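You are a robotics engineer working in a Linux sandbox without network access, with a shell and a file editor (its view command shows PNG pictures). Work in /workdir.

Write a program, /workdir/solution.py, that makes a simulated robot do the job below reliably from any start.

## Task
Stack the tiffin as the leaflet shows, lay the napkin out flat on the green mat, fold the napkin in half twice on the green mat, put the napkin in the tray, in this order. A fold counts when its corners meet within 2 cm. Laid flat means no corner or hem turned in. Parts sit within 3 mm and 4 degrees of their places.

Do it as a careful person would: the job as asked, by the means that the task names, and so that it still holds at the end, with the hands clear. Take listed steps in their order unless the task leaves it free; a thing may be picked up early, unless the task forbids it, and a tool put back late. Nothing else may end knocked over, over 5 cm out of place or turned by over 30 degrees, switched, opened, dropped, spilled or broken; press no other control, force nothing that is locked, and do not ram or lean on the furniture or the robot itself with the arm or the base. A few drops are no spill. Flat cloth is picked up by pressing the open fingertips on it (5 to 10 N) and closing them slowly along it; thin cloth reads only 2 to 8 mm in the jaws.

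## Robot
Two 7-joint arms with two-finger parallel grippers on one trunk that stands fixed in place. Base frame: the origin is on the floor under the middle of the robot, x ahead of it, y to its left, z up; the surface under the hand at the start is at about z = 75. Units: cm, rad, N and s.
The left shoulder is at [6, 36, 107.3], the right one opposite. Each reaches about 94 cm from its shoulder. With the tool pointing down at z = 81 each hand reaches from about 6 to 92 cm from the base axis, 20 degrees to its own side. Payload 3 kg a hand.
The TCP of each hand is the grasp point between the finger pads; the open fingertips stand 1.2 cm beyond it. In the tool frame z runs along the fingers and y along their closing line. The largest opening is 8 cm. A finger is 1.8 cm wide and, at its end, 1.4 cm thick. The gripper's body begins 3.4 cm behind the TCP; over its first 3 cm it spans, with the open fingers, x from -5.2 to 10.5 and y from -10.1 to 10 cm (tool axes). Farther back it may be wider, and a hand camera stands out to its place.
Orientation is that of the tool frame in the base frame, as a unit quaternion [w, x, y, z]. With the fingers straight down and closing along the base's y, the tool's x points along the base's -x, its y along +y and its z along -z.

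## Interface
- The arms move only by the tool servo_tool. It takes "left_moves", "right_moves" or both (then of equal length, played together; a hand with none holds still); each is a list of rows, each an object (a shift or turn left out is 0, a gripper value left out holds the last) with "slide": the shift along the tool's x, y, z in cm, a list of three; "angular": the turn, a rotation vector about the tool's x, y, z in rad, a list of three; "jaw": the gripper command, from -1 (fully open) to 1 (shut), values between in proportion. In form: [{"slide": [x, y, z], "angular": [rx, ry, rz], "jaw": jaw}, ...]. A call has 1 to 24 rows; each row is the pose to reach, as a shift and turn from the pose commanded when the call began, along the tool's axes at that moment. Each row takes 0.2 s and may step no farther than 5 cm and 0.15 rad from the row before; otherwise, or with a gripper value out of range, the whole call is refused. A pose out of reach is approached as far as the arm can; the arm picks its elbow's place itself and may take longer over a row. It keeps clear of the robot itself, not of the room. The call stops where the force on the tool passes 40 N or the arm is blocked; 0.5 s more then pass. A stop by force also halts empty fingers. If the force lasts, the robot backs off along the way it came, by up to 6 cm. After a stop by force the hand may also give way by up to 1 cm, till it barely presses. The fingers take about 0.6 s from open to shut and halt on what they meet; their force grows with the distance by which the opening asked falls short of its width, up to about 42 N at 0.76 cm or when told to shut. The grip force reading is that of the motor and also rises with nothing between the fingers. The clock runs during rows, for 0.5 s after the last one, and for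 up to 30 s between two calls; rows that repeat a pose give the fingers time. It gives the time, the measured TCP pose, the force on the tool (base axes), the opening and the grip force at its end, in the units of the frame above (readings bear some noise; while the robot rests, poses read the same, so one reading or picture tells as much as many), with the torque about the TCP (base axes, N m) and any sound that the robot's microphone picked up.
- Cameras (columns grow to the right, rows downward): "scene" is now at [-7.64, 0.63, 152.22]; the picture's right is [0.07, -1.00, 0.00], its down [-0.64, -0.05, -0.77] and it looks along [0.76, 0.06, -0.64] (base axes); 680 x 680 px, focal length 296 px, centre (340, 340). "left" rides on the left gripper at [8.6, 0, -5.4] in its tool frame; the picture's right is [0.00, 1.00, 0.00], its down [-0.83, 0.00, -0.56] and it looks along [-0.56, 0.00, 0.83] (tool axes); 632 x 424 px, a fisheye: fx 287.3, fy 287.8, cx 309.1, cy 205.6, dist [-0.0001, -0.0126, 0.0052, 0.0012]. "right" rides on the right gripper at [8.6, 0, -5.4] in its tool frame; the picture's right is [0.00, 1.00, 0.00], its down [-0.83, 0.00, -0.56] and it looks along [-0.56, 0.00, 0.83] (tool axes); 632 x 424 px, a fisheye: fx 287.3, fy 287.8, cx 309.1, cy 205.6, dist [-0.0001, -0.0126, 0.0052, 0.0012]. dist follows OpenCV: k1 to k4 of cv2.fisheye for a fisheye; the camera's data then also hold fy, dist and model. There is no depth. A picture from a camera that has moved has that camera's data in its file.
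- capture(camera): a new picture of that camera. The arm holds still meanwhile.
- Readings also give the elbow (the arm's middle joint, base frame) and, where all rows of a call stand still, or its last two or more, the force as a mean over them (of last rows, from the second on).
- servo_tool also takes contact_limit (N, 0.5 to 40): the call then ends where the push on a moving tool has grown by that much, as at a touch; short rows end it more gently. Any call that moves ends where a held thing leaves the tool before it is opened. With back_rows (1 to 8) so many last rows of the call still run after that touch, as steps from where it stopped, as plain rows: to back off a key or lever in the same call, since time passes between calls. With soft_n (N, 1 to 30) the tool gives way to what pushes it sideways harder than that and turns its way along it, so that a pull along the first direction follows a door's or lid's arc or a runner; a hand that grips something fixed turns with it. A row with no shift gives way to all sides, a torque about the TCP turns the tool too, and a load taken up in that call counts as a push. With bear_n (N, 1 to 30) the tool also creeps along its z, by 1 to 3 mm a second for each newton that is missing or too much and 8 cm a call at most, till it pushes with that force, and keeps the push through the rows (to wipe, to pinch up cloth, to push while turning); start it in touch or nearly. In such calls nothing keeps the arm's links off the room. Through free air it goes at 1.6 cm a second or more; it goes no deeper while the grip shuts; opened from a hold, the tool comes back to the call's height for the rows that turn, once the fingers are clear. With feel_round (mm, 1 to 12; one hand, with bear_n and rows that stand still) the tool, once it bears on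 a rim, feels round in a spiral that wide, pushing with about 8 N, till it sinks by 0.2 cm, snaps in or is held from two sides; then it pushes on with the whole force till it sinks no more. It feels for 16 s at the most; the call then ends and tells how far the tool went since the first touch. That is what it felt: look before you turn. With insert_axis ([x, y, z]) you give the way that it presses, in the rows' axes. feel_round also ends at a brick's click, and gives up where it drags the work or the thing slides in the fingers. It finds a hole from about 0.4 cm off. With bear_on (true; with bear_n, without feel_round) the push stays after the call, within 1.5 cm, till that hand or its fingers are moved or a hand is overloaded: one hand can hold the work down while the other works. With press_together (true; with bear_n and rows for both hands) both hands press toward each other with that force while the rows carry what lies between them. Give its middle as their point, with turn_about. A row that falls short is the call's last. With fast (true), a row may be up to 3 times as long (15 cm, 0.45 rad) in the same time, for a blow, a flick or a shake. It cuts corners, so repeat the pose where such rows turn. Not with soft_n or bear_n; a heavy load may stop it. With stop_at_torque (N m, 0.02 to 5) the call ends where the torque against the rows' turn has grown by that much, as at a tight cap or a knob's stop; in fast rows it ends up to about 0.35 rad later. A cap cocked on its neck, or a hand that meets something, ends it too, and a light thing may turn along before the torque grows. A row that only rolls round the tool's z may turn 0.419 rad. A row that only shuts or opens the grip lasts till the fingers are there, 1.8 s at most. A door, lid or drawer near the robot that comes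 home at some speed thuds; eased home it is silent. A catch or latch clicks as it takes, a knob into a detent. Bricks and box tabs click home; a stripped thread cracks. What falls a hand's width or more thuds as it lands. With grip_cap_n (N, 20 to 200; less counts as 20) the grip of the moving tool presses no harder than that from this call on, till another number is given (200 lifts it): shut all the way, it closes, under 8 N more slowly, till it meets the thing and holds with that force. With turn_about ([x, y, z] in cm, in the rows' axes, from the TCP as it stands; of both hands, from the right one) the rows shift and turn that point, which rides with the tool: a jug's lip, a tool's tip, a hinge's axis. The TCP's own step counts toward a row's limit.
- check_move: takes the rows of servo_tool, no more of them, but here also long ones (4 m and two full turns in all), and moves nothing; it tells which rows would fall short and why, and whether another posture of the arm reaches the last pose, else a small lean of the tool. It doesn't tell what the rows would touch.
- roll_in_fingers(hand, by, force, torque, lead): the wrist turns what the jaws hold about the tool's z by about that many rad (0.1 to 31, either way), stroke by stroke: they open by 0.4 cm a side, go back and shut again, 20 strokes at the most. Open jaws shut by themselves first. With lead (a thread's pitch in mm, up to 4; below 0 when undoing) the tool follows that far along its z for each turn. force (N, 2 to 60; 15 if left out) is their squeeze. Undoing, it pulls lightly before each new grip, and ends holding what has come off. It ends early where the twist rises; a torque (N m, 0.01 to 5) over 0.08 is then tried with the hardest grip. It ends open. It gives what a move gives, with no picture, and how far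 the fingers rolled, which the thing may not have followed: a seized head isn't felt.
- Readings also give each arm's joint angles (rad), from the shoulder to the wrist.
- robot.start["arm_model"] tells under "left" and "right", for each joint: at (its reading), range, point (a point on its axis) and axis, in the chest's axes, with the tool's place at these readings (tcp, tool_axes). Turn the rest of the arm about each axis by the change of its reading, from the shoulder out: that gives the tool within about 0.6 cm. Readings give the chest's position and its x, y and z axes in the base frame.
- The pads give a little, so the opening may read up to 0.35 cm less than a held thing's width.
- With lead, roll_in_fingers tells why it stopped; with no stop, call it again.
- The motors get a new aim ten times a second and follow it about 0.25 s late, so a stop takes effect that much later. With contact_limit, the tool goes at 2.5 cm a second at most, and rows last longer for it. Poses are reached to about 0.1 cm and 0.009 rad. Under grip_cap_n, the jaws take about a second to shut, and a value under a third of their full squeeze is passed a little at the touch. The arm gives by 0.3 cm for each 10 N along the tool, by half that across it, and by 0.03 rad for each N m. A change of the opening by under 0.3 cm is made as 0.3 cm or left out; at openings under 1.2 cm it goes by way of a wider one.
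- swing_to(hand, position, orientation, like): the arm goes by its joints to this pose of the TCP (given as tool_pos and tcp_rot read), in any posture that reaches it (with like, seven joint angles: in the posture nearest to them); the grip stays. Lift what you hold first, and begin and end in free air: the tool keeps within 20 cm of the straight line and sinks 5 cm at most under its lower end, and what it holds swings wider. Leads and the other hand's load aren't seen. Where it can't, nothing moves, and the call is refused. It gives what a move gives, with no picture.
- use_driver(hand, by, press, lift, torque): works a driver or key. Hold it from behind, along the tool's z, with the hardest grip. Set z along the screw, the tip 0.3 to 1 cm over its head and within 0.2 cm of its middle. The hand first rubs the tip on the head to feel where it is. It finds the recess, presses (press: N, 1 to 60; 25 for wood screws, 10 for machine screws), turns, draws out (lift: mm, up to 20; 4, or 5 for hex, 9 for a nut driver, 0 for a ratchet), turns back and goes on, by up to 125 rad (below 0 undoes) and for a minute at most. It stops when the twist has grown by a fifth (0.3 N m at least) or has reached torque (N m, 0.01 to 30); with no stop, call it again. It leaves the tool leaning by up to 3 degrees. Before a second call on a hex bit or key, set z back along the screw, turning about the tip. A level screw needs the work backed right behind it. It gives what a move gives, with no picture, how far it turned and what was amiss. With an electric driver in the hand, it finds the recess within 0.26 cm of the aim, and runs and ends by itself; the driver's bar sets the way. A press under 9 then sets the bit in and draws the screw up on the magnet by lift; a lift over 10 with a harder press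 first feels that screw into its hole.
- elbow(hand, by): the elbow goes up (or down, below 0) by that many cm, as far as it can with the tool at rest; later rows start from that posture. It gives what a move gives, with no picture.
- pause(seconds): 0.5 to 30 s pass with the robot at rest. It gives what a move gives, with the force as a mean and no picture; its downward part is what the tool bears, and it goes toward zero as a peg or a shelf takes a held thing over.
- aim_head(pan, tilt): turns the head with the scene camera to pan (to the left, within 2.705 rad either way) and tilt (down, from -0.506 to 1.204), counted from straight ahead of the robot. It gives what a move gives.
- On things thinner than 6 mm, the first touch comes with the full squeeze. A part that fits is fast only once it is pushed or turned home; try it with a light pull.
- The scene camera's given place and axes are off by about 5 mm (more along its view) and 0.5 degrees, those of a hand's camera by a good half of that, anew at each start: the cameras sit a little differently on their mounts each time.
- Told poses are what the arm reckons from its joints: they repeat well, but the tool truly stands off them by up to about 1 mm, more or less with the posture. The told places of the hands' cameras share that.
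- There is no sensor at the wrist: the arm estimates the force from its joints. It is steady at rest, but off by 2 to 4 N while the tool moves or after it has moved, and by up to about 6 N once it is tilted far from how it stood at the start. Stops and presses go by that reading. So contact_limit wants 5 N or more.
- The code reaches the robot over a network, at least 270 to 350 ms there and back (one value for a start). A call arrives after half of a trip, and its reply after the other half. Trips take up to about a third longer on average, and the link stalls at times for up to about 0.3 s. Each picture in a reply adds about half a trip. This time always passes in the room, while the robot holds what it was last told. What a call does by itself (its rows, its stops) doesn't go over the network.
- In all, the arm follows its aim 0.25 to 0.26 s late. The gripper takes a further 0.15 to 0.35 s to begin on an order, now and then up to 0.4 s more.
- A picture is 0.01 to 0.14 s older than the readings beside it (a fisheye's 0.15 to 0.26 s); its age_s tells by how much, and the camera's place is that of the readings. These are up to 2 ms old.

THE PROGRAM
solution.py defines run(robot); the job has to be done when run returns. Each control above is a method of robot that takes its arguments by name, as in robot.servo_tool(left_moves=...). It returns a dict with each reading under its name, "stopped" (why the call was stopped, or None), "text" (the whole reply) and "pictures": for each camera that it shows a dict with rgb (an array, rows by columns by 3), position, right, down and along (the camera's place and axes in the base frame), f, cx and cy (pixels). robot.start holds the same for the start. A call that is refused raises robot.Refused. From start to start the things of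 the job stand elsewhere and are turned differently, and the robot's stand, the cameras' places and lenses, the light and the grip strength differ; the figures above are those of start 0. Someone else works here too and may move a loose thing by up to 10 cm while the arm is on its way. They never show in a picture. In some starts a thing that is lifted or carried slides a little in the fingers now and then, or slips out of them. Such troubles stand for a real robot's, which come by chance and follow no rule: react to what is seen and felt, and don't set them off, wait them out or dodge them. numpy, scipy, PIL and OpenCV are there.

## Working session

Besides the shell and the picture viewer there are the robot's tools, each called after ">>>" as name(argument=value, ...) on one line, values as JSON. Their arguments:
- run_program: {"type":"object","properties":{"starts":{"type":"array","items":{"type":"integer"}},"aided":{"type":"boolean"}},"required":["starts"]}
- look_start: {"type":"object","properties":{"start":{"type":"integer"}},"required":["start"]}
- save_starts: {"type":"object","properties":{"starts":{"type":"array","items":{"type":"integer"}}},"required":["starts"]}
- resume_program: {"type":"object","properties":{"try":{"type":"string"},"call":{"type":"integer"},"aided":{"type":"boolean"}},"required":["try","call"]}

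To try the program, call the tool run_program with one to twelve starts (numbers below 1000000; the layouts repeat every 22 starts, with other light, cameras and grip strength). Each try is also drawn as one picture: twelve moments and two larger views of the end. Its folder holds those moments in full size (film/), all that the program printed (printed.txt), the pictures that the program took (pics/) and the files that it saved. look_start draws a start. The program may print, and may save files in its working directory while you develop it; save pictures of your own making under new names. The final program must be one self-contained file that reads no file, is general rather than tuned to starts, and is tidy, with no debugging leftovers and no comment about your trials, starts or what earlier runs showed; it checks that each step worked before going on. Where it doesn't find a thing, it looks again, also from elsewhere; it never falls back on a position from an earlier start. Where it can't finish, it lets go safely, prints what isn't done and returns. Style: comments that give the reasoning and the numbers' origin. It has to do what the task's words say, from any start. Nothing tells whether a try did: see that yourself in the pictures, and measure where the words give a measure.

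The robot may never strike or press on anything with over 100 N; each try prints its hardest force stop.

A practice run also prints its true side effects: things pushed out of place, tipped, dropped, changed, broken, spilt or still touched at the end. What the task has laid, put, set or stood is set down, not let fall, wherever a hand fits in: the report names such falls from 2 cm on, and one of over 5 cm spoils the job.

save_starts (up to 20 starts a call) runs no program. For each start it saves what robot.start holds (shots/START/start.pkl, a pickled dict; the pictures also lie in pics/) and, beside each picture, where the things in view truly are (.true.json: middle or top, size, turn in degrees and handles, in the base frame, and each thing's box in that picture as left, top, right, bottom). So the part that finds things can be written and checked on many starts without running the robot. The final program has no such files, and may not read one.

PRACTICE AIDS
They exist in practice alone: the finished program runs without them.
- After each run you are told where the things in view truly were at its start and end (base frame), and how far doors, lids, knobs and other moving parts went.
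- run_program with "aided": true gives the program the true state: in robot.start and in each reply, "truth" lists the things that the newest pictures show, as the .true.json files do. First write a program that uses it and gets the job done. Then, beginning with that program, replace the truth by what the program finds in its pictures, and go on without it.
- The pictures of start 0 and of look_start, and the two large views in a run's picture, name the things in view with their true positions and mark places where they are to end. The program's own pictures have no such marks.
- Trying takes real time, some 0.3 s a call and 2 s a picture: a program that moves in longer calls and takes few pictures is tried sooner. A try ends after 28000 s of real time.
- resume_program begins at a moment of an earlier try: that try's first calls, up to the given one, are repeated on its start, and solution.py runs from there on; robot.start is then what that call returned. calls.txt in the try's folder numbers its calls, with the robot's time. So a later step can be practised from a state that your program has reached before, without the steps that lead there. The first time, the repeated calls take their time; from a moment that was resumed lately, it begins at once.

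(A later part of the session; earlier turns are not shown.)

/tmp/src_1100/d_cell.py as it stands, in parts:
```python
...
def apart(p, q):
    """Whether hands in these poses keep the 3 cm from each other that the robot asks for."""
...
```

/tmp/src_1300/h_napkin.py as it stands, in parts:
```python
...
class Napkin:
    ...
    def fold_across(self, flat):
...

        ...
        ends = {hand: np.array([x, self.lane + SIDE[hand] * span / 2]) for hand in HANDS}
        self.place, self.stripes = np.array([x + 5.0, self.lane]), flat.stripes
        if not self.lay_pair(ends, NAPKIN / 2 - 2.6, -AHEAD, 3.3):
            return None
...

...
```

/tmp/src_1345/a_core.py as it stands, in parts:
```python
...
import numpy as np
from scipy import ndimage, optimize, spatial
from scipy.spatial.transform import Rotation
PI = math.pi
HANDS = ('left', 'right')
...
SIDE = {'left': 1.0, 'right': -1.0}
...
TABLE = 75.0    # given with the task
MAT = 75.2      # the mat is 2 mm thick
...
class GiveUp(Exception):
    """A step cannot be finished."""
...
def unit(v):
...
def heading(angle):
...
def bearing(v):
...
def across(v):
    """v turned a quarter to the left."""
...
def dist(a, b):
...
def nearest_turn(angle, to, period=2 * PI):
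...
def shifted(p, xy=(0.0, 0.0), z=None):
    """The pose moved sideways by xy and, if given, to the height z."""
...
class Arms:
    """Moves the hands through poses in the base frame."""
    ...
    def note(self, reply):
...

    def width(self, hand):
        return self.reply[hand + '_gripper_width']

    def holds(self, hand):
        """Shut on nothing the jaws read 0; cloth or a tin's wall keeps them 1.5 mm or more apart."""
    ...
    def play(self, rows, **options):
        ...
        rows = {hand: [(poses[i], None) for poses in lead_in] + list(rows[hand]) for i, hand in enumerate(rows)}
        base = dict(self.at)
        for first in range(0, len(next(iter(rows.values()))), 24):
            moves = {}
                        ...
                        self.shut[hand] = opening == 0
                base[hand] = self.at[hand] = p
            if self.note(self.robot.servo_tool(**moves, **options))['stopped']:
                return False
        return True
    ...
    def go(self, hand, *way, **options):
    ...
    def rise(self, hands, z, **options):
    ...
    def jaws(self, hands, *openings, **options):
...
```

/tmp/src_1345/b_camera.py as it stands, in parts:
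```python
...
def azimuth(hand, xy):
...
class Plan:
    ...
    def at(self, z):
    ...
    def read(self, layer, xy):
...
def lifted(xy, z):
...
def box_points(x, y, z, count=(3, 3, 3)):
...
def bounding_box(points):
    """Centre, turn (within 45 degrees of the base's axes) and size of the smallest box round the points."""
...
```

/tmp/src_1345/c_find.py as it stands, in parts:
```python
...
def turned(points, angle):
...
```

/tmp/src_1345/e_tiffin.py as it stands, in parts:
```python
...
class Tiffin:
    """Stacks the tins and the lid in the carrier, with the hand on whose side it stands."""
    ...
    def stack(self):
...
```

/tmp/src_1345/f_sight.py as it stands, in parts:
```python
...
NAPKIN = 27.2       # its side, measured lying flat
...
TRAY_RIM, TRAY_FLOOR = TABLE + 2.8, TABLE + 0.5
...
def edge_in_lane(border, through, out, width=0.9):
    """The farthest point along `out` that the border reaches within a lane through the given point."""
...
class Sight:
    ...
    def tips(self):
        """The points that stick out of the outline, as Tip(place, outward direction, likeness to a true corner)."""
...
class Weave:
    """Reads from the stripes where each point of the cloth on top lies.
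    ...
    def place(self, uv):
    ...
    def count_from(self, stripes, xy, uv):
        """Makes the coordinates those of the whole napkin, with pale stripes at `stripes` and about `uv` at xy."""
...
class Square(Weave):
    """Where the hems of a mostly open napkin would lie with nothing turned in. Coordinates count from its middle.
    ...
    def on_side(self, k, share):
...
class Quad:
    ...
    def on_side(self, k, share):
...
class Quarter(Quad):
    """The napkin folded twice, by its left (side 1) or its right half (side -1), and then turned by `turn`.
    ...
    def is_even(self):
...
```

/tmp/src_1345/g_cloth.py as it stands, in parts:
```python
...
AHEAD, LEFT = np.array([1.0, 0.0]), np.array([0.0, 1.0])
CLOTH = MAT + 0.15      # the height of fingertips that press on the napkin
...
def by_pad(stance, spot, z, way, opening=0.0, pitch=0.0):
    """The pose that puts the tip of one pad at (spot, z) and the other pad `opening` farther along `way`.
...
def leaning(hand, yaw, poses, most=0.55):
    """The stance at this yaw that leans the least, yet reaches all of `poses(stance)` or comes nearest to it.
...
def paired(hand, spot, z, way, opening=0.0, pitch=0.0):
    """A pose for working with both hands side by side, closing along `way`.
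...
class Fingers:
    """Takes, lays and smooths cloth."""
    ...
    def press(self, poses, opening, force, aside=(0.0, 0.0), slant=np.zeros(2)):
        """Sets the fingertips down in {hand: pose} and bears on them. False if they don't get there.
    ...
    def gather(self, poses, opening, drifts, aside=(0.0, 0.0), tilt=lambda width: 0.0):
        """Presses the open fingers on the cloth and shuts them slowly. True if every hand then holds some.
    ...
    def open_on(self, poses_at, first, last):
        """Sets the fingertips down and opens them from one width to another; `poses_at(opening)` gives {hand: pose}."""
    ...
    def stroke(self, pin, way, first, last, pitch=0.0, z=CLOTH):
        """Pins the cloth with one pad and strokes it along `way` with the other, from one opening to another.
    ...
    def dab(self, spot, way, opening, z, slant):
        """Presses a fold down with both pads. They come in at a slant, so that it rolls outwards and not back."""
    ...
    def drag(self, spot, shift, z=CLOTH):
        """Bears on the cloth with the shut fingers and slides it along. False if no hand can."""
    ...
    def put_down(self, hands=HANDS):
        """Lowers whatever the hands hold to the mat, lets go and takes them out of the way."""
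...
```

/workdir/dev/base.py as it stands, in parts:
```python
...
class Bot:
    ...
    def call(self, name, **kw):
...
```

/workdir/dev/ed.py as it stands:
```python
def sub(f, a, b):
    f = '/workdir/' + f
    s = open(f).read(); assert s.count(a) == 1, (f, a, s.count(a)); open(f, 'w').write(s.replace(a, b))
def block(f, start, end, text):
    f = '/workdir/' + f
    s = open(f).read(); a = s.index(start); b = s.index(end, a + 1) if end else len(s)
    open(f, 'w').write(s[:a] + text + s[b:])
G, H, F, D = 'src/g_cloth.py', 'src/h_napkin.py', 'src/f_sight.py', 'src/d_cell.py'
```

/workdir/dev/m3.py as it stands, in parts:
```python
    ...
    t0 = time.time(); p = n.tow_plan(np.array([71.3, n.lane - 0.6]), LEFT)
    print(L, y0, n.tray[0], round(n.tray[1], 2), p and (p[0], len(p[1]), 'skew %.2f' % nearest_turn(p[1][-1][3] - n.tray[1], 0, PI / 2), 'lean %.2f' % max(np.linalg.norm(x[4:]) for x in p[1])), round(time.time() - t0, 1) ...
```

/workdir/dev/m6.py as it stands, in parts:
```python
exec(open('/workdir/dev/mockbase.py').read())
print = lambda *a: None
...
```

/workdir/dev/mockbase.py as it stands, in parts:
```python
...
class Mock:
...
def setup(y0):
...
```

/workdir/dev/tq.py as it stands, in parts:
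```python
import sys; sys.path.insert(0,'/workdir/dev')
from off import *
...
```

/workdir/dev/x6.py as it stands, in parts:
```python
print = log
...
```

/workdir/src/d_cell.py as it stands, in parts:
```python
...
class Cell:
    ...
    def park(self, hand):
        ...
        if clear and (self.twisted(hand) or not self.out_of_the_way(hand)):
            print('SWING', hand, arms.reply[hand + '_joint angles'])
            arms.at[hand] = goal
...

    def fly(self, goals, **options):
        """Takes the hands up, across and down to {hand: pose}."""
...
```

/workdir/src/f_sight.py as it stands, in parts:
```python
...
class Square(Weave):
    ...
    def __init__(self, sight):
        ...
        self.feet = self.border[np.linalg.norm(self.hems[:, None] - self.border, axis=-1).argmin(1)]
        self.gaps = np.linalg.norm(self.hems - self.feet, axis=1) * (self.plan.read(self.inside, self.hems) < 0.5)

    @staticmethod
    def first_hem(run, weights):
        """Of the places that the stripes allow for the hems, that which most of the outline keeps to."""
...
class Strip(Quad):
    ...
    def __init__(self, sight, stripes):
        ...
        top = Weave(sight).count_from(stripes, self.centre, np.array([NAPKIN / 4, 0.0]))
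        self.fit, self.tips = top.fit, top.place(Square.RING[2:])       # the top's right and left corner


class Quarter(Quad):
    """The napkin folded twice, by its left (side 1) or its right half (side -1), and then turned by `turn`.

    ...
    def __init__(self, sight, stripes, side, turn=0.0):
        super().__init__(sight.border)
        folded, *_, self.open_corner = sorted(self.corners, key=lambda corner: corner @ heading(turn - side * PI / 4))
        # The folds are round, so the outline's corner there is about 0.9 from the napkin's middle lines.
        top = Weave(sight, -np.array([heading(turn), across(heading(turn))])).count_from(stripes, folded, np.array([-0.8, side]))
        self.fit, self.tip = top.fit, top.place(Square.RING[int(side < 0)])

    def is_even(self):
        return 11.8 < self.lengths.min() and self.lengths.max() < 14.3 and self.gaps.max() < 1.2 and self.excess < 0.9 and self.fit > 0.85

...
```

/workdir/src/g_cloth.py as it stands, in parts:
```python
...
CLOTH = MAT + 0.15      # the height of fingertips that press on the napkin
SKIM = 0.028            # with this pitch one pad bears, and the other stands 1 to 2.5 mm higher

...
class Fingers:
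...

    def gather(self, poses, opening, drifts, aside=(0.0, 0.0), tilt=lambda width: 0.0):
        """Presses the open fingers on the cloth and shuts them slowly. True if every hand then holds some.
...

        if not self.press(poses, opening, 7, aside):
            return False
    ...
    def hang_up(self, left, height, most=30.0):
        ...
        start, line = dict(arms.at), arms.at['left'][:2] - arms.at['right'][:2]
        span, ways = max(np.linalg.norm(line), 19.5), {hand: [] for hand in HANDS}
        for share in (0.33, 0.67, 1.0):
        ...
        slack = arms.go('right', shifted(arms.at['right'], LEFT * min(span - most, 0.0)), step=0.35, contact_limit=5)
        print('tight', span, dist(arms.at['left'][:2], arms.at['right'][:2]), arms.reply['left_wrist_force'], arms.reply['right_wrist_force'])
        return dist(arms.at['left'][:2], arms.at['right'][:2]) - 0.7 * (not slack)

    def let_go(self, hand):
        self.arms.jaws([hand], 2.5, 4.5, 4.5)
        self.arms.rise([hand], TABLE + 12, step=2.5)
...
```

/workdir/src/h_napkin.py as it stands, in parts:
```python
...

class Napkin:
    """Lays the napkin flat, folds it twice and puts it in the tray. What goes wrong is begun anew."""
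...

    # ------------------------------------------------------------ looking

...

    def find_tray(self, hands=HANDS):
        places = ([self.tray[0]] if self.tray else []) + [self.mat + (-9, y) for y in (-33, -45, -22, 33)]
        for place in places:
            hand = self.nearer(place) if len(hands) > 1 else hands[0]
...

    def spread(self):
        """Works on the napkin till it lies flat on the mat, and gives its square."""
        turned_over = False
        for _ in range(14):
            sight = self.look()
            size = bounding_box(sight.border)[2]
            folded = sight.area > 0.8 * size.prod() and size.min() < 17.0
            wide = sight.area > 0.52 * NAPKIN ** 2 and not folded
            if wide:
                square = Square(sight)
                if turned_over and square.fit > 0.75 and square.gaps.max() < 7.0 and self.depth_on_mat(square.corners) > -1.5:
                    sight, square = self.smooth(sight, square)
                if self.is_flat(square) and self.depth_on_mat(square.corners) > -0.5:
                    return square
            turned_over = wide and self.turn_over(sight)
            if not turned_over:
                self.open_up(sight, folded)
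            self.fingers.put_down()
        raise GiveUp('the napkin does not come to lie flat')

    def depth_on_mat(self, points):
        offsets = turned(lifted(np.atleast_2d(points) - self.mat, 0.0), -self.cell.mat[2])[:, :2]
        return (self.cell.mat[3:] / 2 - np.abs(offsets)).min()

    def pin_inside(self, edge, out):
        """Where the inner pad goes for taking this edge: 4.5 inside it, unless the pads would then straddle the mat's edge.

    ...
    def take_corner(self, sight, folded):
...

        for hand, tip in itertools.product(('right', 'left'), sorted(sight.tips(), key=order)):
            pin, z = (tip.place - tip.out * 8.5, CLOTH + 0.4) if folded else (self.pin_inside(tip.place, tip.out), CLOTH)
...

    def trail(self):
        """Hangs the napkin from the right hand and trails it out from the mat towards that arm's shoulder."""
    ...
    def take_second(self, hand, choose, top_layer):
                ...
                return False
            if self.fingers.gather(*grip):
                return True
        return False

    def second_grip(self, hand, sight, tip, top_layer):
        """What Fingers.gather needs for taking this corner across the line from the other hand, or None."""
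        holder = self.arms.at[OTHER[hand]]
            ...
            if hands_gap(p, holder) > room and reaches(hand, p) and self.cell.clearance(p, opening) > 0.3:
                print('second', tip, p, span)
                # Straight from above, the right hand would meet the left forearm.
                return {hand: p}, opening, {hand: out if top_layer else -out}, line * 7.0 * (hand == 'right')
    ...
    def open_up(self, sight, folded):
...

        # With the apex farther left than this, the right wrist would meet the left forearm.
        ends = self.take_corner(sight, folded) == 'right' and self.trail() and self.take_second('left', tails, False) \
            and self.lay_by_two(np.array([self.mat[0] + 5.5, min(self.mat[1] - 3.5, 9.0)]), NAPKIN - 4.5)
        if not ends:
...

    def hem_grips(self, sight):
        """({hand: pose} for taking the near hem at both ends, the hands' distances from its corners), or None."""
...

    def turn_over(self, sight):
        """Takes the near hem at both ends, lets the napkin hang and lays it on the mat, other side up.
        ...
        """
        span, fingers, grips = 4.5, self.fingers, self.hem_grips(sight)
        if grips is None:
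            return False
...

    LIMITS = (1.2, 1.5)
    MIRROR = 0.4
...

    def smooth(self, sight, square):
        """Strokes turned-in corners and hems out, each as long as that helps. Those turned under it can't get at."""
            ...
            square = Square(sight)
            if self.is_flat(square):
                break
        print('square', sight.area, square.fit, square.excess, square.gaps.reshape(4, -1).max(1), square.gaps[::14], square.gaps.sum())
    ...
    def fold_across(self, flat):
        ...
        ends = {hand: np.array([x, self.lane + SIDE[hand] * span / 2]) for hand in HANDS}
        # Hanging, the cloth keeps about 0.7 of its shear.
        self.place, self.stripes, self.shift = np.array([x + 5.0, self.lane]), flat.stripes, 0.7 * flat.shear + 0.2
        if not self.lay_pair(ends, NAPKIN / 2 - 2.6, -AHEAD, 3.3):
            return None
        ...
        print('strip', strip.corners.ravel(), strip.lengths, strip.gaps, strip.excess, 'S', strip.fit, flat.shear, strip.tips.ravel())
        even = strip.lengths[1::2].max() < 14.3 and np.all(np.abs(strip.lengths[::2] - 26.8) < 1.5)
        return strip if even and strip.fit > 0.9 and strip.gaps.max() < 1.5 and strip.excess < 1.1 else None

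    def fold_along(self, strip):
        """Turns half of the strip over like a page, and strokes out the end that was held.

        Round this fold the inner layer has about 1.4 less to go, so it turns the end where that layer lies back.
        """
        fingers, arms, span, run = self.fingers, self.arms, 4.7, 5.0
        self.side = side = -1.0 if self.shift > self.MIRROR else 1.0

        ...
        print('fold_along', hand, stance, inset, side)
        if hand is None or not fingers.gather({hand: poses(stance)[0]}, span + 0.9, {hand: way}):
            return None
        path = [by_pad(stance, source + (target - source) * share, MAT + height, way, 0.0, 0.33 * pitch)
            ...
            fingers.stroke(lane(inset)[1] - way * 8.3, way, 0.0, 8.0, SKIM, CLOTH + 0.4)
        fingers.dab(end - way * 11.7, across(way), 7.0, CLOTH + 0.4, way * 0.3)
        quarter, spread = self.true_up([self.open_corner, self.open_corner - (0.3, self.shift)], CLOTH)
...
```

```bash
cd /workdir; cp -r src /tmp/src_1500; cat > /tmp/e1.py <<'E'
import sys; sys.path.insert(0,'/workdir/dev')
from ed import *
A='src/a_core.py'
sub(A,"from scipy import ndimage, optimize, spatial","from scipy import interpolate, ndimage, optimize, spatial")
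sub(A,'''    def width(self, hand):''','''    def call(self, control, goals, **arguments):
        """Calls a control that takes the hands to {hand: pose}. False if it was refused or stopped."""
        try:
            reply = control(**arguments)
        except self.robot.Refused:
            return False
        self.at.update(goals)       # these tell how far round the wrists have gone
        return not self.note(reply)['stopped']

    def width(self, hand):''')
sub(A,'''        base = dict(self.at)
''','''        base = {hand: self.at[hand] for hand in rows}
''')
sub(A,'''                base[hand] = self.at[hand] = p
            if self.note(self.robot.servo_tool(**moves, **options))['stopped']:
''','''                base[hand] = p
            if not self.call(self.robot.servo_tool, base, **moves, **options):
''')
block(D,"            print('SWING'","    def fly(",'''            arms.call(arms.robot.swing_to, {hand: goal}, hand=hand, position=goal[:3].tolist(), orientation=[0, 0, 1, 0],
                      like=[azimuth(hand, goal), 0.2, 0, 2.0, 0, 1.0, azimuth(hand, goal)])

''')
block(G,"    def gather(","        if not self.press(poses, opening, 7, aside):",'''    def gather(self, poses, opening, drifts, aside=(0.0, 0.0)):
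        """Presses the open fingers on the cloth and shuts them slowly. True if every hand then holds some.

        A hand follows its drift by half of what it closes: so the pad on that side stays where it is.
        The jaws go in steps of 0.3, and from 1.3 in one, as they cannot make finer ones.
        """
        arms = self.arms

        def closed(hand, start, width):
            return shifted(arms.at[hand], drifts[hand] * (start - width) / 2 * (start > 1.3))

''')
block(G,"        print('tight'","\n    def let_go",'''        return max(dist(arms.at['left'][:2], arms.at['right'][:2]) - 0.7 * (not slack), SIDE_BY_SIDE)
''')
sub(G,"max(np.linalg.norm(line), 19.5)","max(np.linalg.norm(line), SIDE_BY_SIDE)")
sub(G,'''SKIM = 0.028 ''','''SIDE_BY_SIDE = 19.5     # the least span of the hands: one's camera (10.5), the other's body (5.2) and a gap
SKIM = 0.028 ''')
sub(F,'''        self.fit, self.tips = top.fit, top.place(Square.RING[2:])       # the top's right and left corner
''','''        self.fit, self.tips = top.fit, top.place(Square.RING[2:])       # the top's right and left corner
        # The lower half shows beyond the top's hem at one end: this is how much more at the right than at the left.
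        ends = [edge_in_lane(self.border, self.on_side(k, share), self.out[k], 0.5) for k, share in ((1, 0.72), (3, 0.28))]
        self.overhang = -top.at(ends)[:, 1].sum()
''')
block(F,"\n    def is_even(self):","\n\ndef find_tray","")

block(H,"class Napkin:","    # ------------------------------------------------------------ looking",'''PATIENCE = 1400.0   # seconds after which no new go at spreading the napkin is begun; one takes about 150


class Napkin:
    """Lays the napkin flat, folds it twice and puts it in the tray. What goes wrong is begun anew."""

    STEPS = ('laying the napkin flat', 'the first fold', 'the second fold', 'laying the folded napkin in the tray')

    def __init__(self, cell):
        self.cell, self.arms, self.fingers = cell, cell.arms, Fingers(cell)
        self.mat = cell.mat[:2]
        self.near_edge = self.mat[0] - cell.mat[3] / 2
        # The napkin's line on the mat, which leaves the hands room beside the tiffin and is in the right one's reach.
        self.lane = max(min(self.mat[1] - 1.4, 19.4), self.mat[1] - 3.1)
        self.place = None
        self.tray = None
        self.stripes = None             # where the stripes run, counted from the napkin's middle
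        self.shift = 0.0                # how far to the left the first fold lays the upper half on the lower
        self.side = 1.0                 # the half that the second fold turns over: 1 is the left, -1 the right
        self.open_corner = self.mat     # where the napkin's corners were last meant to meet
        self.done = set()               # the steps of this round that have been seen to be within measure

    def finish(self):
        self.find_tray()
        while True:
            self.done.clear()
            strip = self.fold_across(self.spread())
            quarter = strip and self.fold_along(strip)
            if quarter and self.put_in_tray(quarter):
                return
            self.fingers.put_down()

    def passes(self, step, *faults):
        """Whether to go on after this step; each fault is a measure as a share of what is allowed.

        With no time left to begin anew, it goes on with a rougher result, but doesn't count the step as done.
        """
        if max(faults) < 1.0:
            self.done.add(self.STEPS[step])
        return max(faults) < np.interp(self.arms.reply['time_s'], (PATIENCE - 350, PATIENCE), (1.0, 2.5))

''')
block(H,"    def spread(self):","    def depth_on_mat",'''    def spread(self):
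        """Works on the napkin till it lies flat on the mat, and gives its square."""
        turns, laid_again = 0, False
        while True:
            sight = self.look()
            size = bounding_box(sight.border)[2]
            folded = sight.area > 0.8 * size.prod() and size.min() < 17.0
            wide = sight.area > 0.52 * NAPKIN ** 2 and not folded
            if wide:
                square = Square(sight)
                if turns and square.fit > 0.75 and square.gaps.max() < 7.0 and self.depth_on_mat(square.corners) > -1.5:
                    sight, square = self.smooth(sight, square)
                if self.depth_on_mat(square.corners) > -0.5 and self.passes(0, square.roughness):
                    return square
            if self.arms.reply['time_s'] > PATIENCE:
                raise GiveUp('the napkin does not come to lie flat')
            # A fold that five turns don't undo is caught in the grip each time.
            if wide and turns < 5 and self.turn_over(sight):
                turns, laid_again = turns + 1, False
            else:
                turns, laid_again = 0, (wide or folded) and not laid_again and self.lay_again(sight)
                if not laid_again:
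                    self.open_up(sight, folded)
            self.fingers.put_down()

''')
block(H,"        for hand, tip in itertools.product(('right', 'left'), sorted(sight.tips(), key=order)):","    def trail(self):",'''        grips = [(tip.place - tip.out * 8.5, CLOTH + 0.4, tip.out, 0.0) if folded else
                 (self.pin_inside(tip.place, tip.out), CLOTH, tip.out, -1.0) for tip in sorted(sight.tips(), key=order)]
        # Where no corner leaves the hand room, as in the tray, the middle has to do.
        grips += [(sight.centre - way * 2.7, CLOTH + 0.4, way, 0.0) for way in map(heading, np.arange(4) * PI / 4)]
        for hand, (pin, z, way, drift) in itertools.product(('right', 'left'), grips):
            plan = self.fingers.stance([hand], way, lambda stance: [by_pad(stance, pin, z, way, w) for w in (5.4, 0.0)], 5.4)
            if plan:
                return hand if self.fingers.gather({hand: by_pad(plan[1], pin, z, way, 5.4)}, 5.4, {hand: way * drift}) else None
        raise GiveUp('the napkin is out of reach')

''')
sub(H,'''            if self.fingers.gather(*grip):
                return True
''','''            if self.fingers.gather(*grip):
                return True
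            over = shifted(self.arms.at[hand], z=max(self.arms.at[hand][2], TABLE + 6.5))
            self.arms.jaws([hand], 4.5, 4.5)
            self.arms.go(hand, over, shifted(over, grip[-1]), step=3.0)
''')
sub(H,"                print('second', tip, p, span)\n","")
sub(H,"min(self.mat[1] - 3.5, 9.0)","min(self.mat[1] - 3.5, 14.0)")
sub(H,"        # With the apex farther left than this, the right wrist would meet the left forearm.\n","        # With the apex much farther left than this, the right wrist would meet the left forearm.\n")
block(H,"    def hem_grips(self, sight):","    def turn_over(",'''    def hem_grips(self, sight, way, pin, opening):
        """({hand: pose} for taking the hem that faces `way` at both ends, the hands' distances from its corners), or None.

        `pin(edge, out)` gives the inner pad's place.
        """
        left, right = (sight.border[np.argmax(sight.border @ (way + LEFT * SIDE[hand]))] for hand in HANDS)
        line = unit(left - right)
        out = across(line) * -way[0]
        # The left hand may need more room beside the tiffin, and on a short hem both need more between them.
        for insets in ((2.2, 2.2), (3.4, 2.2), (2.2, 1.2), (1.2, 1.2), (4.6, 2.2), (3.4, 1.2), (5.4, 1.2)):
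            poses = {hand: paired(hand, pin(edge_in_lane(sight.border, spot, out), out), CLOTH, out, opening)
                     for hand, spot in zip(HANDS, (left - line * insets[0], right + line * insets[1]))}
            if self.fit_together(poses, opening):
                return poses, insets
        return None

    def lay_again(self, sight):
        """Lifts the top layer by its far hem and lays it anew. False if the hands don't fit.

        That opens a napkin that is folded once, and frees a side that has got tucked under.
        """
        grips = self.hem_grips(sight, AHEAD, lambda edge, out: edge - out * 5.9, 5.0)
        if grips and self.fingers.gather(grips[0], 5.0, {hand: across(heading(p[3])) * -1 for hand, p in grips[0].items()}):
            self.release(self.lay_by_two(self.mat + (7.0, -3.5), NAPKIN - 4.5, NAPKIN + 0.2 - sum(grips[1])), 4.3)
        return grips is not None

''')
sub(H,"self.hem_grips(sight)\n","self.hem_grips(sight, -AHEAD, self.pin_inside, 5.4)\n")
block(H,"    LIMITS = (1.2, 1.5)","    def smooth(","")
s=open('/workdir/'+H).read()
import re
s=re.sub(r"\n *print\('(square|ease|stroke|strip|fold_along|drag)'[^\n]*","",s)
open('/workdir/'+H,'w').write(s)
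sub(H,"if self.is_flat(square):\n                break","if square.roughness < 1.0:\n                break")
sub(F,'''(self.plan.read(self.inside, self.hems) < 0.5)
''','''(self.plan.read(self.inside, self.hems) < 0.5)
        # Below 1 it lies flat: corners that merely curl up fall short by 1.2 at most, wavy hems by 1.5.
        self.roughness = max(self.gaps[::14].max() / 1.2, self.gaps.max() / 1.5, self.excess / 1.0, (1 - self.fit) / 0.12)
''')
block(H,"        # Hanging, the cloth keeps about 0.7 of its shear.","        if not self.lay_pair(ends, NAPKIN / 2 - 2.6",'''        self.place, self.stripes = np.array([x + 5.0, self.lane]), flat.stripes
''')
block(H,"        even = strip.lengths[1::2].max() < 14.3","    def fold_along(",'''        # Hanging, the cloth keeps part of its shear. These weights fit measured folds within 0.5.
        self.shift = 0.5 * flat.shear + 0.7 * strip.overhang
        # An even strip measures 26.7 by 13; a shift of its halves makes it that much longer.
        return strip if self.passes(1, (strip.lengths[1::2].max() - 13.0) / 1.3, np.abs(strip.lengths[::2] - 26.7).max() / 1.4,
                                    strip.gaps.max() / 1.5, strip.excess / 1.1, (1 - strip.fit) / 0.1) else None

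''')
sub(H,"Round this fold the inner layer has about 1.4 less to go, so it turns the end where that layer lies back.\n","Round this fold the inner layer has nearly 2 less to go, so it turns the end where that layer lies back.\n        In doubt that is the right one, which leaves the napkin the shorter way into the tray.\n")
sub(H,"self.shift > self.MIRROR","self.shift > -0.3")
sub(H,'''        if hand is None or not fingers.gather({hand: poses(stance)[0]}, span + 0.9, {hand: way}):
''','''        self.iron(strip.tips[int(side > 0)], unit(AHEAD - way), CLOTH + 0.1)
        if hand is None or not fingers.gather({hand: poses(stance)[0]}, span + 0.9, {hand: way}):
''')
block(H,"        fingers.dab(end - way * 11.7",None,'''        self.iron(self.open_corner, unit(AHEAD + way), CLOTH + 0.4)
        fingers.dab(end - way * 11.7, across(way), 7.0, CLOTH + 0.4, way * 0.3)
        quarter, spread = self.true_up([self.open_corner, self.open_corner - (0.3, 1.2 * self.shift)])
        # The corners' places are known to about 0.2, and an even quarter measures 13 each way.
        return quarter if self.passes(2, spread / 1.8, np.abs(quarter.lengths - 13.05).max() / 1.3, quarter.gaps.max() / 1.2,
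                                      quarter.excess / 1.0, (1 - quarter.fit) / 0.15) else None

    def iron(self, corner, out, z):
        """Skims out over a corner, in case it curls up."""
        self.fingers.stroke(corner - out * 9.0, out, 0.0, 8.0, SKIM, z)

    def true_up(self, hidden):
        """Looks at the folded napkin, and slides its top layer if that is a little off.

        `hidden` are the places of the corners that lie underneath. Gives the quarter and how far its corners are apart.
        """
        for last in (False, True):
            quarter = Quarter(self.look(CLOTH + 0.7), self.stripes, self.side)
            spread = spatial.distance.pdist([*hidden, quarter.tip, quarter.open_corner]).max()
            miss = np.mean([*hidden, quarter.open_corner], 0) - quarter.tip
            if last or spread < 1.1 or not 0.6 < np.linalg.norm(miss) < 3.0:
                return quarter, spread
            # A longer slide would take the inner layers along.
            self.fingers.drag(quarter.tip + unit(quarter.centre - quarter.tip) * 3.3,
                              unit(miss) * min(np.linalg.norm(miss), 1.5), CLOTH + 0.5)

    # ------------------------------------------------------------ into the tray

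    def tow_path(self, start, out, turn):
        """([(spot, z, turn so far)], sharpest bend) for drawing a corner that points along `out` into the tray.

        Drawn cloth follows like a trailer with its axle 10 behind the fingers. So that point goes along a smooth
        curve and, for crossing the rim squarely, a straight end; the fingers run ahead of it on the tangent.
        The napkin's middle is 5.5 behind them, and at a height of 4.8 the corner clears the rim.
        """
        way = heading(bearing(out) + turn)
        first, last = start - out * 10.0, self.tray[0] - way * 12.5
        pace = dist(first, last) / math.cos(turn / 4) ** 2      # this makes the cubic nearly an arc of a circle
        curve, shares = interpolate.CubicHermiteSpline([0, 1], [first, last], [out * pace, way * pace]), np.linspace(0, 1, 15)
        axles = np.r_[curve(shares), last + np.outer((2, 4, 6, 8), way)]
        bearings = np.unwrap([bearing(v) for v in (*curve(shares, 1), *[way] * 4)])
        spots = axles + [heading(angle) * 10.0 for angle in bearings]
        path = [(spot, TABLE + min(1.0 + 0.7 * dist(spot, start), 4.8, 1.5 + 0.6 * dist(spot, spots[-1])), angle - bearings[0])
                for spot, angle in zip(spots, bearings)]
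        return path[1:], (np.abs(np.diff(bearings)) / np.linalg.norm(np.diff(axles, axis=0), axis=1)).max()

    def tow(self, quarter):
        """Draws the napkin over the rim and into the tray. Gives how far that has turned it, or None.

        Lifted right off, or drawn by any corner but the one where both folds meet, its layers would slide apart.
        The pads stand on the mat either side of that corner, as only so they catch the lowest layer too.
        """
        arms, opening, out = self.arms, 8.0, unit(quarter.folded_corner - quarter.centre)
        way = across(out)
        for depth in (2.1, 1.8, 1.5):
            sides = [edge_in_lane(quarter.border, quarter.folded_corner - out * depth, way * sign, 1.0) for sign in (1, -1)]
            if dist(*sides) < opening - 1.8:
                break
        start = np.mean(sides, 0)

        def grip(stance):
            return [by_pad(stance, start - way * opening / 2, MAT, way, opening)]

        def poses(hand, stance):
            return [by_pad(leaning(hand, stance[3] + turned_by, lambda stance: [by_pad(stance, spot, z, way)]), spot, z, way)
                    for spot, z, turned_by in path]

        # Turned by up to 0.3 against the tray's walls, it still has 1.5 to spare on each side.
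        square = nearest_turn(self.tray[1] + PI / 4 - bearing(out), 0.0, PI / 2)
        plans = [(*self.tow_path(start, out, turn + aside), abs(aside))
                 for turn in square + np.arange(-2, 4) * PI / 2 for aside in (0.0, 0.3, -0.3)]
        for path, *_ in sorted(plans, key=lambda plan: plan[1] + 0.1 * plan[2] + 0.01 * abs(plan[0][-1][2]))[:6]:
            hand, stance = self.fingers.stance(HANDS, way, grip, opening, lambda hand, stance: all(
                reaches(hand, p) and self.cell.clearance(p, 0.0) > 0.3 for p in poses(hand, stance))) or (None, None)
            if hand:
                break
        if not (hand and self.fingers.gather({hand: grip(stance)[0]}, opening, {hand: np.zeros(2)})
                and arms.go(hand, *poses(hand, stance), step=1.0) and arms.holds(hand)):
            return None
        arms.jaws([hand], 1.5, 3.0, 4.5, 4.5, 4.5)
        arms.rise([hand], TABLE + 6.5, step=1.5)
        (end, _, turn), self.place = path[-1], self.tray[0]
        self.open_corner = end - heading(bearing(out) + turn) * 15.0
        # The pinch leaves a ridge, which the pads press down and spread.
        ridge = by_pad(poses(hand, stance)[-1], end - heading(bearing(out) + turn) * 1.0, TRAY_FLOOR + 0.6, way)
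        self.fingers.open_on(lambda width: {hand: ridge}, 0.0, 4.5)
        return turn

    def put_in_tray(self, quarter):
        self.find_tray()
        turn = self.tow(quarter)
        if turn is None:
            return False
        self.find_tray()
        laid = Quarter(self.look(TRAY_FLOOR + 0.8), self.stripes, self.side, turn)
        reach = np.abs(turned(lifted(laid.border - self.tray[0], 0.0), -self.tray[1])[:, :2]).max()
        # What is left of the ridge bends the stripes and the sides, so these measures are wider than on the mat.
        return self.passes(3, (reach - 9.0) / 1.2, dist(laid.tip, laid.open_corner) / 1.7, (laid.lengths.max() - 13.0) / 1.6,
                           (13.0 - laid.lengths.min()) / 2.8, laid.gaps.max() / 1.6, (1 - laid.fit) / 0.35)
''')
block(F,"        folded, *_, self.open_corner","        self.fit, self.tip = top.fit",'''        self.folded_corner, *_, self.open_corner = sorted(self.corners, key=lambda corner: corner @ heading(turn - side * PI / 4))
        # The folds are round, so the outline's corner there is about 0.9 from the napkin's middle lines.
        top = Weave(sight, -np.array([heading(turn), across(heading(turn))]))
        top.count_from(stripes, self.folded_corner, np.array([-0.8, side]))
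''')
open('/workdir/src/z_main.py','w').write('''

# ---------------------------------------------------------------- the job

def run(robot):
    cell, napkin = Cell(robot), None
    try:
        cell.survey()
        Tiffin(cell).stack()
        napkin = Napkin(cell)
        napkin.finish()
    except GiveUp as reason:
        print(f'Giving up: {reason}.')
    finally:
        Fingers(cell).put_down()
    left = [step for step in Napkin.STEPS if step not in napkin.done] if napkin else ['stacking the tiffin', *Napkin.STEPS]
    print('Not done, or not within measure: ' + '; '.join(left) + '.' if left else 'All done.')
''')
E
python3 /tmp/e1.py; sed -n '/def fold_across/,/def iron/p' src/h_napkin.py; grep -n "print" src/*.py
```

```text
    def fold_across(self, flat):
        """Pinches the middle line up at both its ends, 2.3 inside the hems, and lays the hanging halves down together.

        It lays them towards the robot: so the far corners, which have been held and are bent, come on top.
        """
        opening, spots = 3.6, {'left': flat.on_side(3, 0.5), 'right': flat.on_side(1, 0.5)}
        line = unit(spots['left'] - spots['right'])
        poses = {hand: paired(hand, spot - line * SIDE[hand] * 2.3 + across(line) * opening / 2, CLOTH, -across(line), opening)
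                 for hand, spot in spots.items()}
        span = dist(poses['left'][:2], poses['right'][:2])
        if not self.fingers.gather(poses, opening, {hand: np.zeros(2) for hand in HANDS}):
            return None
        x = self.mat[0] - 0.7
        ends = {hand: np.array([x, self.lane + SIDE[hand] * span / 2]) for hand in HANDS}
        self.place, self.stripes = np.array([x + 5.0, self.lane]), flat.stripes
        if not self.lay_pair(ends, NAPKIN / 2 - 2.6, -AHEAD, 3.3):
            return None
        self.release(ends, 1.0, -AHEAD)
        for y in (-6.8, 6.8):
            self.fingers.dab(np.array([x - 1.5, self.lane + y]), LEFT, 5.4, CLOTH + 0.1, AHEAD * -0.8)
        strip = Strip(self.look(CLOTH + 0.3), self.stripes)
        # Hanging, the cloth keeps part of its shear. These weights fit measured folds within 0.5.
        self.shift = 0.5 * flat.shear + 0.7 * strip.overhang
        # An even strip measures 26.7 by 13; a shift of its halves makes it that much longer.
        return strip if self.passes(1, (strip.lengths[1::2].max() - 13.0) / 1.3, np.abs(strip.lengths[::2] - 26.7).max() / 1.4,
                                    strip.gaps.max() / 1.5, strip.excess / 1.1, (1 - strip.fit) / 0.1) else None

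    def fold_along(self, strip):
        """Turns half of the strip over like a page, and strokes out the end that was held.

        Round this fold the inner layer has nearly 2 less to go, so it turns the end where that layer lies back.
        In doubt that is the right one, which leaves the napkin the shorter way into the tray.
        """
        fingers, arms, span, run = self.fingers, self.arms, 4.7, 5.0
        self.side = side = -1.0 if self.shift > -0.3 else 1.0

        def lane(inset):
            return (strip.on_side(3, inset / strip.lengths[3]), strip.on_side(1, 1 - inset / strip.lengths[1]))[::int(side)]

        def poses(stance):
            return [by_pad(stance, source, CLOTH, -way, span + 0.9, -0.035), by_pad(stance, target + way * run, MAT + 1.8, way, 4.5, 0.35)]

        for inset in (5.8, 5.0, 4.2):       # the hand may need more room beside the tiffin or the tray
            start, end = lane(inset)
            way = unit(end - start)
            source, target = start + way * span, end - way * (span + 0.9)
            hand, stance = fingers.stance(HANDS, way, poses, span + 0.9) or (None, None)
            if hand:
                break
        self.iron(strip.tips[int(side > 0)], unit(AHEAD - way), CLOTH + 0.1)
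        if hand is None or not fingers.gather({hand: poses(stance)[0]}, span + 0.9, {hand: way}):
            return None
        path = [by_pad(stance, source + (target - source) * share, MAT + height, way, 0.0, 0.33 * pitch)
                for share, height, pitch in ((0.03, 2, 0), (0.25, 7, 0.2), (0.65, 7, 0.8), (0.92, 3.5, 1), (1, 2, 1))]
        if not (arms.go(hand, *path, step=1.5) and arms.holds(hand)):
            return None
        fingers.sweep(lambda ahead, height, opening: {
            hand: by_pad(stance, target + way * ahead, MAT + 0.4 + height, way, opening, 0.35)}, run)
        self.place, self.open_corner = end - way * 7.0, strip.tips[int(side < 0)]
        for inset in (2.3, 10.0):
            fingers.stroke(lane(inset)[1] - way * 8.3, way, 0.0, 8.0, SKIM, CLOTH + 0.4)
        self.iron(self.open_corner, unit(AHEAD + way), CLOTH + 0.4)
        fingers.dab(end - way * 11.7, across(way), 7.0, CLOTH + 0.4, way * 0.3)
        quarter, spread = self.true_up([self.open_corner, self.open_corner - (0.3, 1.2 * self.shift)])
        # The corners' places are known to about 0.2, and an even quarter measures 13 each way.
        return quarter if self.passes(2, spread / 1.8, np.abs(quarter.lengths - 13.05).max() / 1.3, quarter.gaps.max() / 1.2,
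                                      quarter.excess / 1.0, (1 - quarter.fit) / 0.15) else None

    def iron(self, corner, out, z):
src/z_main.py:13:        print(f'Giving up: {reason}.')
src/z_main.py:17:    print('Not done, or not within measure: ' + '; '.join(left) + '.' if left else 'All done.')
```

```bash
cd /workdir; cat > /tmp/e2.py <<'E'
import sys; sys.path.insert(0,'/workdir/dev')
from ed import *
sub(H,'''        self.iron(strip.tips[int(side > 0)], unit(AHEAD - way), CLOTH + 0.1)
''','')
sub(H,'''        return strip if self.passes(1, (strip.lengths[1::2].max() - 13.0) / 1.3, np.abs(strip.lengths[::2] - 26.7).max() / 1.4,
                                    strip.gaps.max() / 1.5, strip.excess / 1.1, (1 - strip.fit) / 0.1) else None
''','''        if not self.passes(1, (strip.lengths[1::2].max() - 13.0) / 1.3, np.abs(strip.lengths[::2] - 26.7).max() / 1.4,
                           strip.gaps.max() / 1.5, strip.excess / 1.1, (1 - strip.fit) / 0.1):
            return None
        for tip, out in zip(strip.tips, (AHEAD - LEFT, AHEAD + LEFT)):
            self.iron(tip, unit(out), CLOTH + 0.1)
        return strip
''')
E
python3 /tmp/e2.py; cat dev/off.py | head -30; cat > dev/m5.py <<'E'
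exec(open('/workdir/dev/mockbase.py').read())
Mock.Refused = KeyError
_st = Fingers.stance
LAST = [None]
def st_(self, *a, **k):
    r = _st(self, *a, **k); LAST[0] = r
    if not r: _print('      no stance', m.stage)
    return r
Fingers.stance = st_
_go = Arms.go
def go(self, hand, *way, **k):
    if len(way) > 12: _print('     path', hand, 'minx %.0f' % min(p[0] for p in way), 'yaw %.2f..%.2f' % (way[0][3], way[-1][3]), 'end', way[-1][:3].round(1), 'lean %.2f' % max(np.linalg.norm(p[4:]) for p in way),
        'hitch angle %.0f' % max(abs(np.degrees(nearest_turn(bearing(b[:2] - a[:2]) - (a[3] + b[3]) / 2, 0, PI))) for a, b in zip(way, way[1:])), 'len %.0f' % sum(dist(a[:2], b[:2]) for a, b in zip(way, way[1:])))
    return _go(self, hand, *way, **k)
Arms.go = go
for y0, sh in itertools.product((2.5, -7.5, 12.5, 22.5), (-1.7, 0.7)):
    m, cell, n = setup(y0); _print('=====', y0, sh)
    m.poly, m.square = sq(51.2, y0 - 15.1, 0, 25.8)
    n.find_tray()
    s = n.look(); Q = Square(s); Q.shear = sh
    m.stage = 'across'; t = m.t; m.poly = rect(63.2, 76.5, n.lane - 13.6, n.lane + 13.6); m.square = (np.array([49.4, y0 - 15.1]), 0); st = n.fold_across(Q); _print('across', st and (st.tips.round(1).ravel()), round(m.t - t))
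    m.stage = 'again'; t = m.t; s = n.look(); _print('again', n.lay_again(s), round(m.t - t)); n.fingers.put_down(); n.place = np.array([70., n.lane])
    m.stage = 'along'; t = m.t; m.poly = rect(63.2, 76.5, n.lane - 13.6, n.lane - 0.5) if sh < 0 else rect(63.2, 76.5, n.lane + 0.5, n.lane + 13.6); q = n.fold_along(st); _print('along', n.side, q, round(m.t - t))
    q = Quarter(n.look(), n.stripes, n.side)
    for tx, ty, th in ((56.5, -32.5, -16), (52.4, -34.1, -28), (54.8, -35.1, -31), (58.2, -33.4, 23), (61.3, -31.5, 6)):
        n.tray = (np.array([tx, y0 + ty]), math.radians(th))
        rim = box_points((-10.2, 10.2), (-10.2, 10.2), (TRAY_RIM, TRAY_RIM), (15, 15, 1)); rim = rim[np.abs(rim[:, :2]).max(1) > 10]
        cell.obstacles['tray'] = turned(rim, n.tray[1]) + lifted(n.tray[0], 0.0)
        m.stage = 'tow%d' % th; t = m.t; r = n.tow(q); _print('tow', th, r and round(np.degrees(r)), round(m.t - t)); n.fingers.put_down()
    for k, v in m.worst.items(): _print('   ', k, v)
E
time timeout 500 python3 dev/m5.py 2>&1 | cut -c1-170
```

```text
"""offline helpers: load the program's parts and saved pictures"""
import glob, json, sys, os
_src = ''.join(open(f).read() for f in sorted(glob.glob('/workdir/src/*.py')))
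exec(compile(_src, 'src', 'exec'))
np.set_printoptions(suppress=True, linewidth=200, precision=2)
def load(path, opening=8.0, mount=np.zeros(6)):
    path = path.replace('.png', '')
    d = json.load(open(path + '.json'))
    for k in ('position', 'right', 'down', 'along', 'dist'): d[k] = np.array(d[k], float)
    d['rgb'] = cv2.imread(path + '.png')[:, :, ::-1].copy()
    C = np.array([d['right'], d['down'], d['along']]).T
    c, s = math.cos(CAMERA_TILT), math.sin(CAMERA_TILT)
    L = np.array([[0, 1, 0], [-c, 0, -s], [-s, 0, c]]).T
    R = C @ L.T
    q = Rotation.from_matrix(R).as_quat()
    p = pose_from(d['position'] - R @ CAMERA, [q[3], *q[:3]], 0)
    P = Picture(d, p, opening, mount); P.path = path
    return P
def things(start):
    o = {}
    for f in ('scene', 'left', 'right'):
        for t in json.load(open(f'/workdir/shots/{start % 22}/pics/000_{f}.true.json'))['things']:
            o[t['name']] = np.array(t.get('centre', t.get('top')), float)
    return o
def pics(run, hand=None):
    return [f for f in sorted(glob.glob(f'/workdir/runs/{run}/pics/*_{hand or "*t"}.png')) if not os.path.basename(f).startswith('000')]
def sheet(out, ims, cols):
    h = max(i.shape[0] for i in ims); w = max(i.shape[1] for i in ims)
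    W = np.zeros((h * ((len(ims) + cols - 1) // cols), w * cols, 3), np.uint8)
    for k, i in enumerate(ims): W[k // cols * h:k // cols * h + i.shape[0], k % cols * w:k % cols * w + i.shape[1]] = np.clip(i, 0, 255)
===== 2.5 -1.7
across [ 76.5 -12.5  76.5  14.5] 94
again True 48
along 1.0 None 112
     path right minx 45 yaw -0.56..2.08 end [ 59.2 -34.8  77.7] lean 0.00 hitch angle 51 len 49
tow -16 162 45
     path right minx 44 yaw -0.57..1.87 end [ 54.  -36.9  77.7] lean 0.00 hitch angle 44 len 48
tow -28 150 46
     path right minx 48 yaw -0.56..1.82 end [ 56.1 -37.9  77.7] lean 0.00 hitch angle 41 len 45
tow -31 147 45
      no stance tow23
      no stance tow23
     path right minx 34 yaw -0.52..2.76 end [ 63.3 -33.   77.7] lean 0.00 hitch angle 52 len 69
tow 23 201 51
      no stance tow6
      no stance tow6
     path right minx 43 yaw -0.54..2.46 end [ 65.6 -32.5  77.7] lean 0.00 hitch angle 55 len 55
tow 6 184 47
===== 2.5 0.7
across [ 76.5 -12.5  76.5  14.5] 94
again True 48
along -1.0 <__main__.Quarter object at 0x7f179bcb8c30> 115
     path right minx 51 yaw 0.75..1.78 end [ 57.6 -35.4  77.7] lean 0.00 hitch angle 35 len 43
tow -16 58 48
     path right minx 50 yaw 0.76..1.57 end [ 52.4 -37.1  77.7] lean 0.00 hitch angle 26 len 43
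tow -28 46 44
     path right minx 54 yaw 0.80..1.52 end [ 54.5 -38.1  77.7] lean 0.00 hitch angle 17 len 41
tow -31 43 44
     path right minx 58 yaw 0.83..1.49 end [ 57.7 -36.4  77.7] lean 0.00 hitch angle 15 len 38
tow 23 41 44
     path right minx 59 yaw 0.95..1.19 end [ 59.3 -34.1  77.7] lean 0.00 hitch angle 40 len 37
tow 6 24 44
===== -7.5 -1.7
across [ 76.5 -22.5  76.5   4.5] 97
again True 44
along 1.0 None 108
     path right minx 44 yaw -0.56..2.08 end [ 59.2 -44.8  77.7] lean 0.00 hitch angle 51 len 49
tow -16 162 45
     path right minx 44 yaw -0.57..1.87 end [ 54.  -46.9  77.7] lean 0.00 hitch angle 44 len 48
tow -28 150 45
     path right minx 48 yaw -0.56..1.82 end [ 56.1 -47.9  77.7] lean 0.00 hitch angle 41 len 45
tow -31 147 44
      no stance tow23
      no stance tow23
     path right minx 34 yaw -0.52..2.76 end [ 63.3 -43.   77.7] lean 0.00 hitch angle 52 len 69
tow 23 201 51
      no stance tow6
      no stance tow6
     path right minx 43 yaw -0.54..2.46 end [ 65.6 -42.5  77.7] lean 0.00 hitch angle 55 len 55
tow 6 184 47
===== -7.5 0.7
across [ 76.5 -22.5  76.5   4.5] 97
again True 44
along -1.0 <__main__.Quarter object at 0x7f179bd367b0> 109
     path right minx 51 yaw 0.75..1.78 end [ 57.6 -45.4  77.7] lean 0.00 hitch angle 35 len 43
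tow -16 58 42
     path right minx 50 yaw 0.76..1.57 end [ 52.4 -47.1  77.7] lean 0.00 hitch angle 26 len 43
tow -28 46 44
     path right minx 54 yaw 0.80..1.52 end [ 54.5 -48.1  77.7] lean 0.00 hitch angle 17 len 41
tow -31 43 44
     path right minx 58 yaw 0.83..1.49 end [ 57.7 -46.4  77.7] lean 0.00 hitch angle 15 len 38
tow 23 41 44
     path right minx 59 yaw 0.95..1.19 end [ 59.3 -44.1  77.7] lean 0.00 hitch angle 40 len 37
tow 6 24 44
===== 12.5 -1.7
across [76.5 -2.5 76.5 24.5] 97
again True 44
along 1.0 None 113
     path right minx 45 yaw -0.56..2.08 end [ 59.2 -24.8  77.7] lean 0.00 hitch angle 51 len 49
tow -16 162 45
     path right minx 44 yaw -0.57..1.87 end [ 54.  -26.9  77.7] lean 0.00 hitch angle 44 len 48
tow -28 150 46
     path right minx 48 yaw -0.56..1.82 end [ 56.1 -27.9  77.7] lean 0.00 hitch angle 41 len 45
tow -31 147 45
      no stance tow23
      no stance tow23
     path right minx 34 yaw -0.52..2.76 end [ 63.3 -23.   77.7] lean 0.00 hitch angle 52 len 69
tow 23 201 52
      no stance tow6
      no stance tow6
     path right minx 43 yaw -0.54..2.46 end [ 65.6 -22.5  77.7] lean 0.00 hitch angle 55 len 55
tow 6 184 48
===== 12.5 0.7
across [76.5 -2.5 76.5 24.5] 97
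again True 44
along -1.0 <__main__.Quarter object at 0x7f177ec6c110> 108
     path left minx 51 yaw -2.39..-1.36 end [ 57.6 -25.2  77.8] lean 0.12 hitch angle 35 len 43
tow -16 58 46
     path right minx 50 yaw 0.76..1.57 end [ 52.4 -27.1  77.7] lean 0.00 hitch angle 26 len 43
tow -28 46 46
     path right minx 54 yaw 0.80..1.52 end [ 54.5 -28.1  77.7] lean 0.00 hitch angle 18 len 41
tow -31 43 46
     path right minx 58 yaw 0.83..1.49 end [ 57.7 -26.4  77.7] lean 0.00 hitch angle 14 len 38
tow 23 41 45
     path right minx 59 yaw 0.95..1.19 end [ 59.3 -24.1  77.7] lean 0.00 hitch angle 40 len 37
tow 6 24 46
===== 22.5 -1.7
across [76.5  7.5 76.5 34.5] 99
again True 44
along -1.0 None 91
     path left minx 53 yaw -2.24..-2.34 end [ 52.7 -14.   77.7] lean 0.00 hitch angle 52 len 28
tow -16 4 42
     path left minx 48 yaw -2.22..-2.54 end [ 47.9 -14.7  77.7] lean 0.00 hitch angle 52 len 32
tow -28 -8 43
     path left minx 51 yaw -2.49..-1.63 end [ 54.5 -18.1  77.7] lean 0.00 hitch angle 52 len 33
tow -31 44 43
     path left minx 56 yaw -2.35..-1.95 end [ 56.1 -16.   77.7] lean 0.00 hitch angle 21 len 24
tow 23 25 42
      no stance tow6
      no stance tow6
      no stance tow6
      no stance tow6
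      no stance tow6
      no stance tow6
tow 6 None 0
    ('across', 'right', 'stretch') (71.42, array([72.35,  7.75, 81.86,  1.57, -0.2 ,  0.28]))
    ('again', 'right', 'stretch') (72.09, array([75.55,  8.3 , 76.3 ,  1.57,  0.  ,  0.24]))
    ('again', 'right', 'clear') (np.float64(-0.0), array([75.55,  8.3 , 76.3 ,  1.57,  0.  ,  0.24]))
===== 22.5 0.7
across [76.5  7.5 76.5 34.5] 99
again True 44
along -1.0 None 107
     path left minx 51 yaw -2.42..-1.36 end [ 57.6 -15.4  77.7] lean 0.00 hitch angle 37 len 42
tow -16 59 46
     path left minx 50 yaw -2.41..-1.57 end [ 52.4 -17.1  77.7] lean 0.00 hitch angle 27 len 42
tow -28 47 46
     path left minx 54 yaw -2.37..-1.63 end [ 54.5 -18.1  77.7] lean 0.00 hitch angle 19 len 41
tow -31 44 46
     path left minx 58 yaw -2.33..-1.65 end [ 57.7 -16.4  77.7] lean 0.00 hitch angle 15 len 38
tow 23 42 45
     path left minx 59 yaw -2.22..-1.95 end [ 59.3 -14.1  77.7] lean 0.00 hitch angle 41 len 36
tow 6 25 46
    ('across', 'right', 'stretch') (71.42, array([72.35,  7.75, 81.86,  1.57, -0.2 ,  0.28]))
    ('again', 'right', 'stretch') (72.09, array([75.55,  8.3 , 76.3 ,  1.57,  0.  ,  0.24]))
    ('again', 'right', 'clear') (np.float64(-0.0), array([75.55,  8.3 , 76.3 ,  1.57,  0.  ,  0.24]))
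real	0m26.071s
user	0m30.149s
sys	0m0.810s
```

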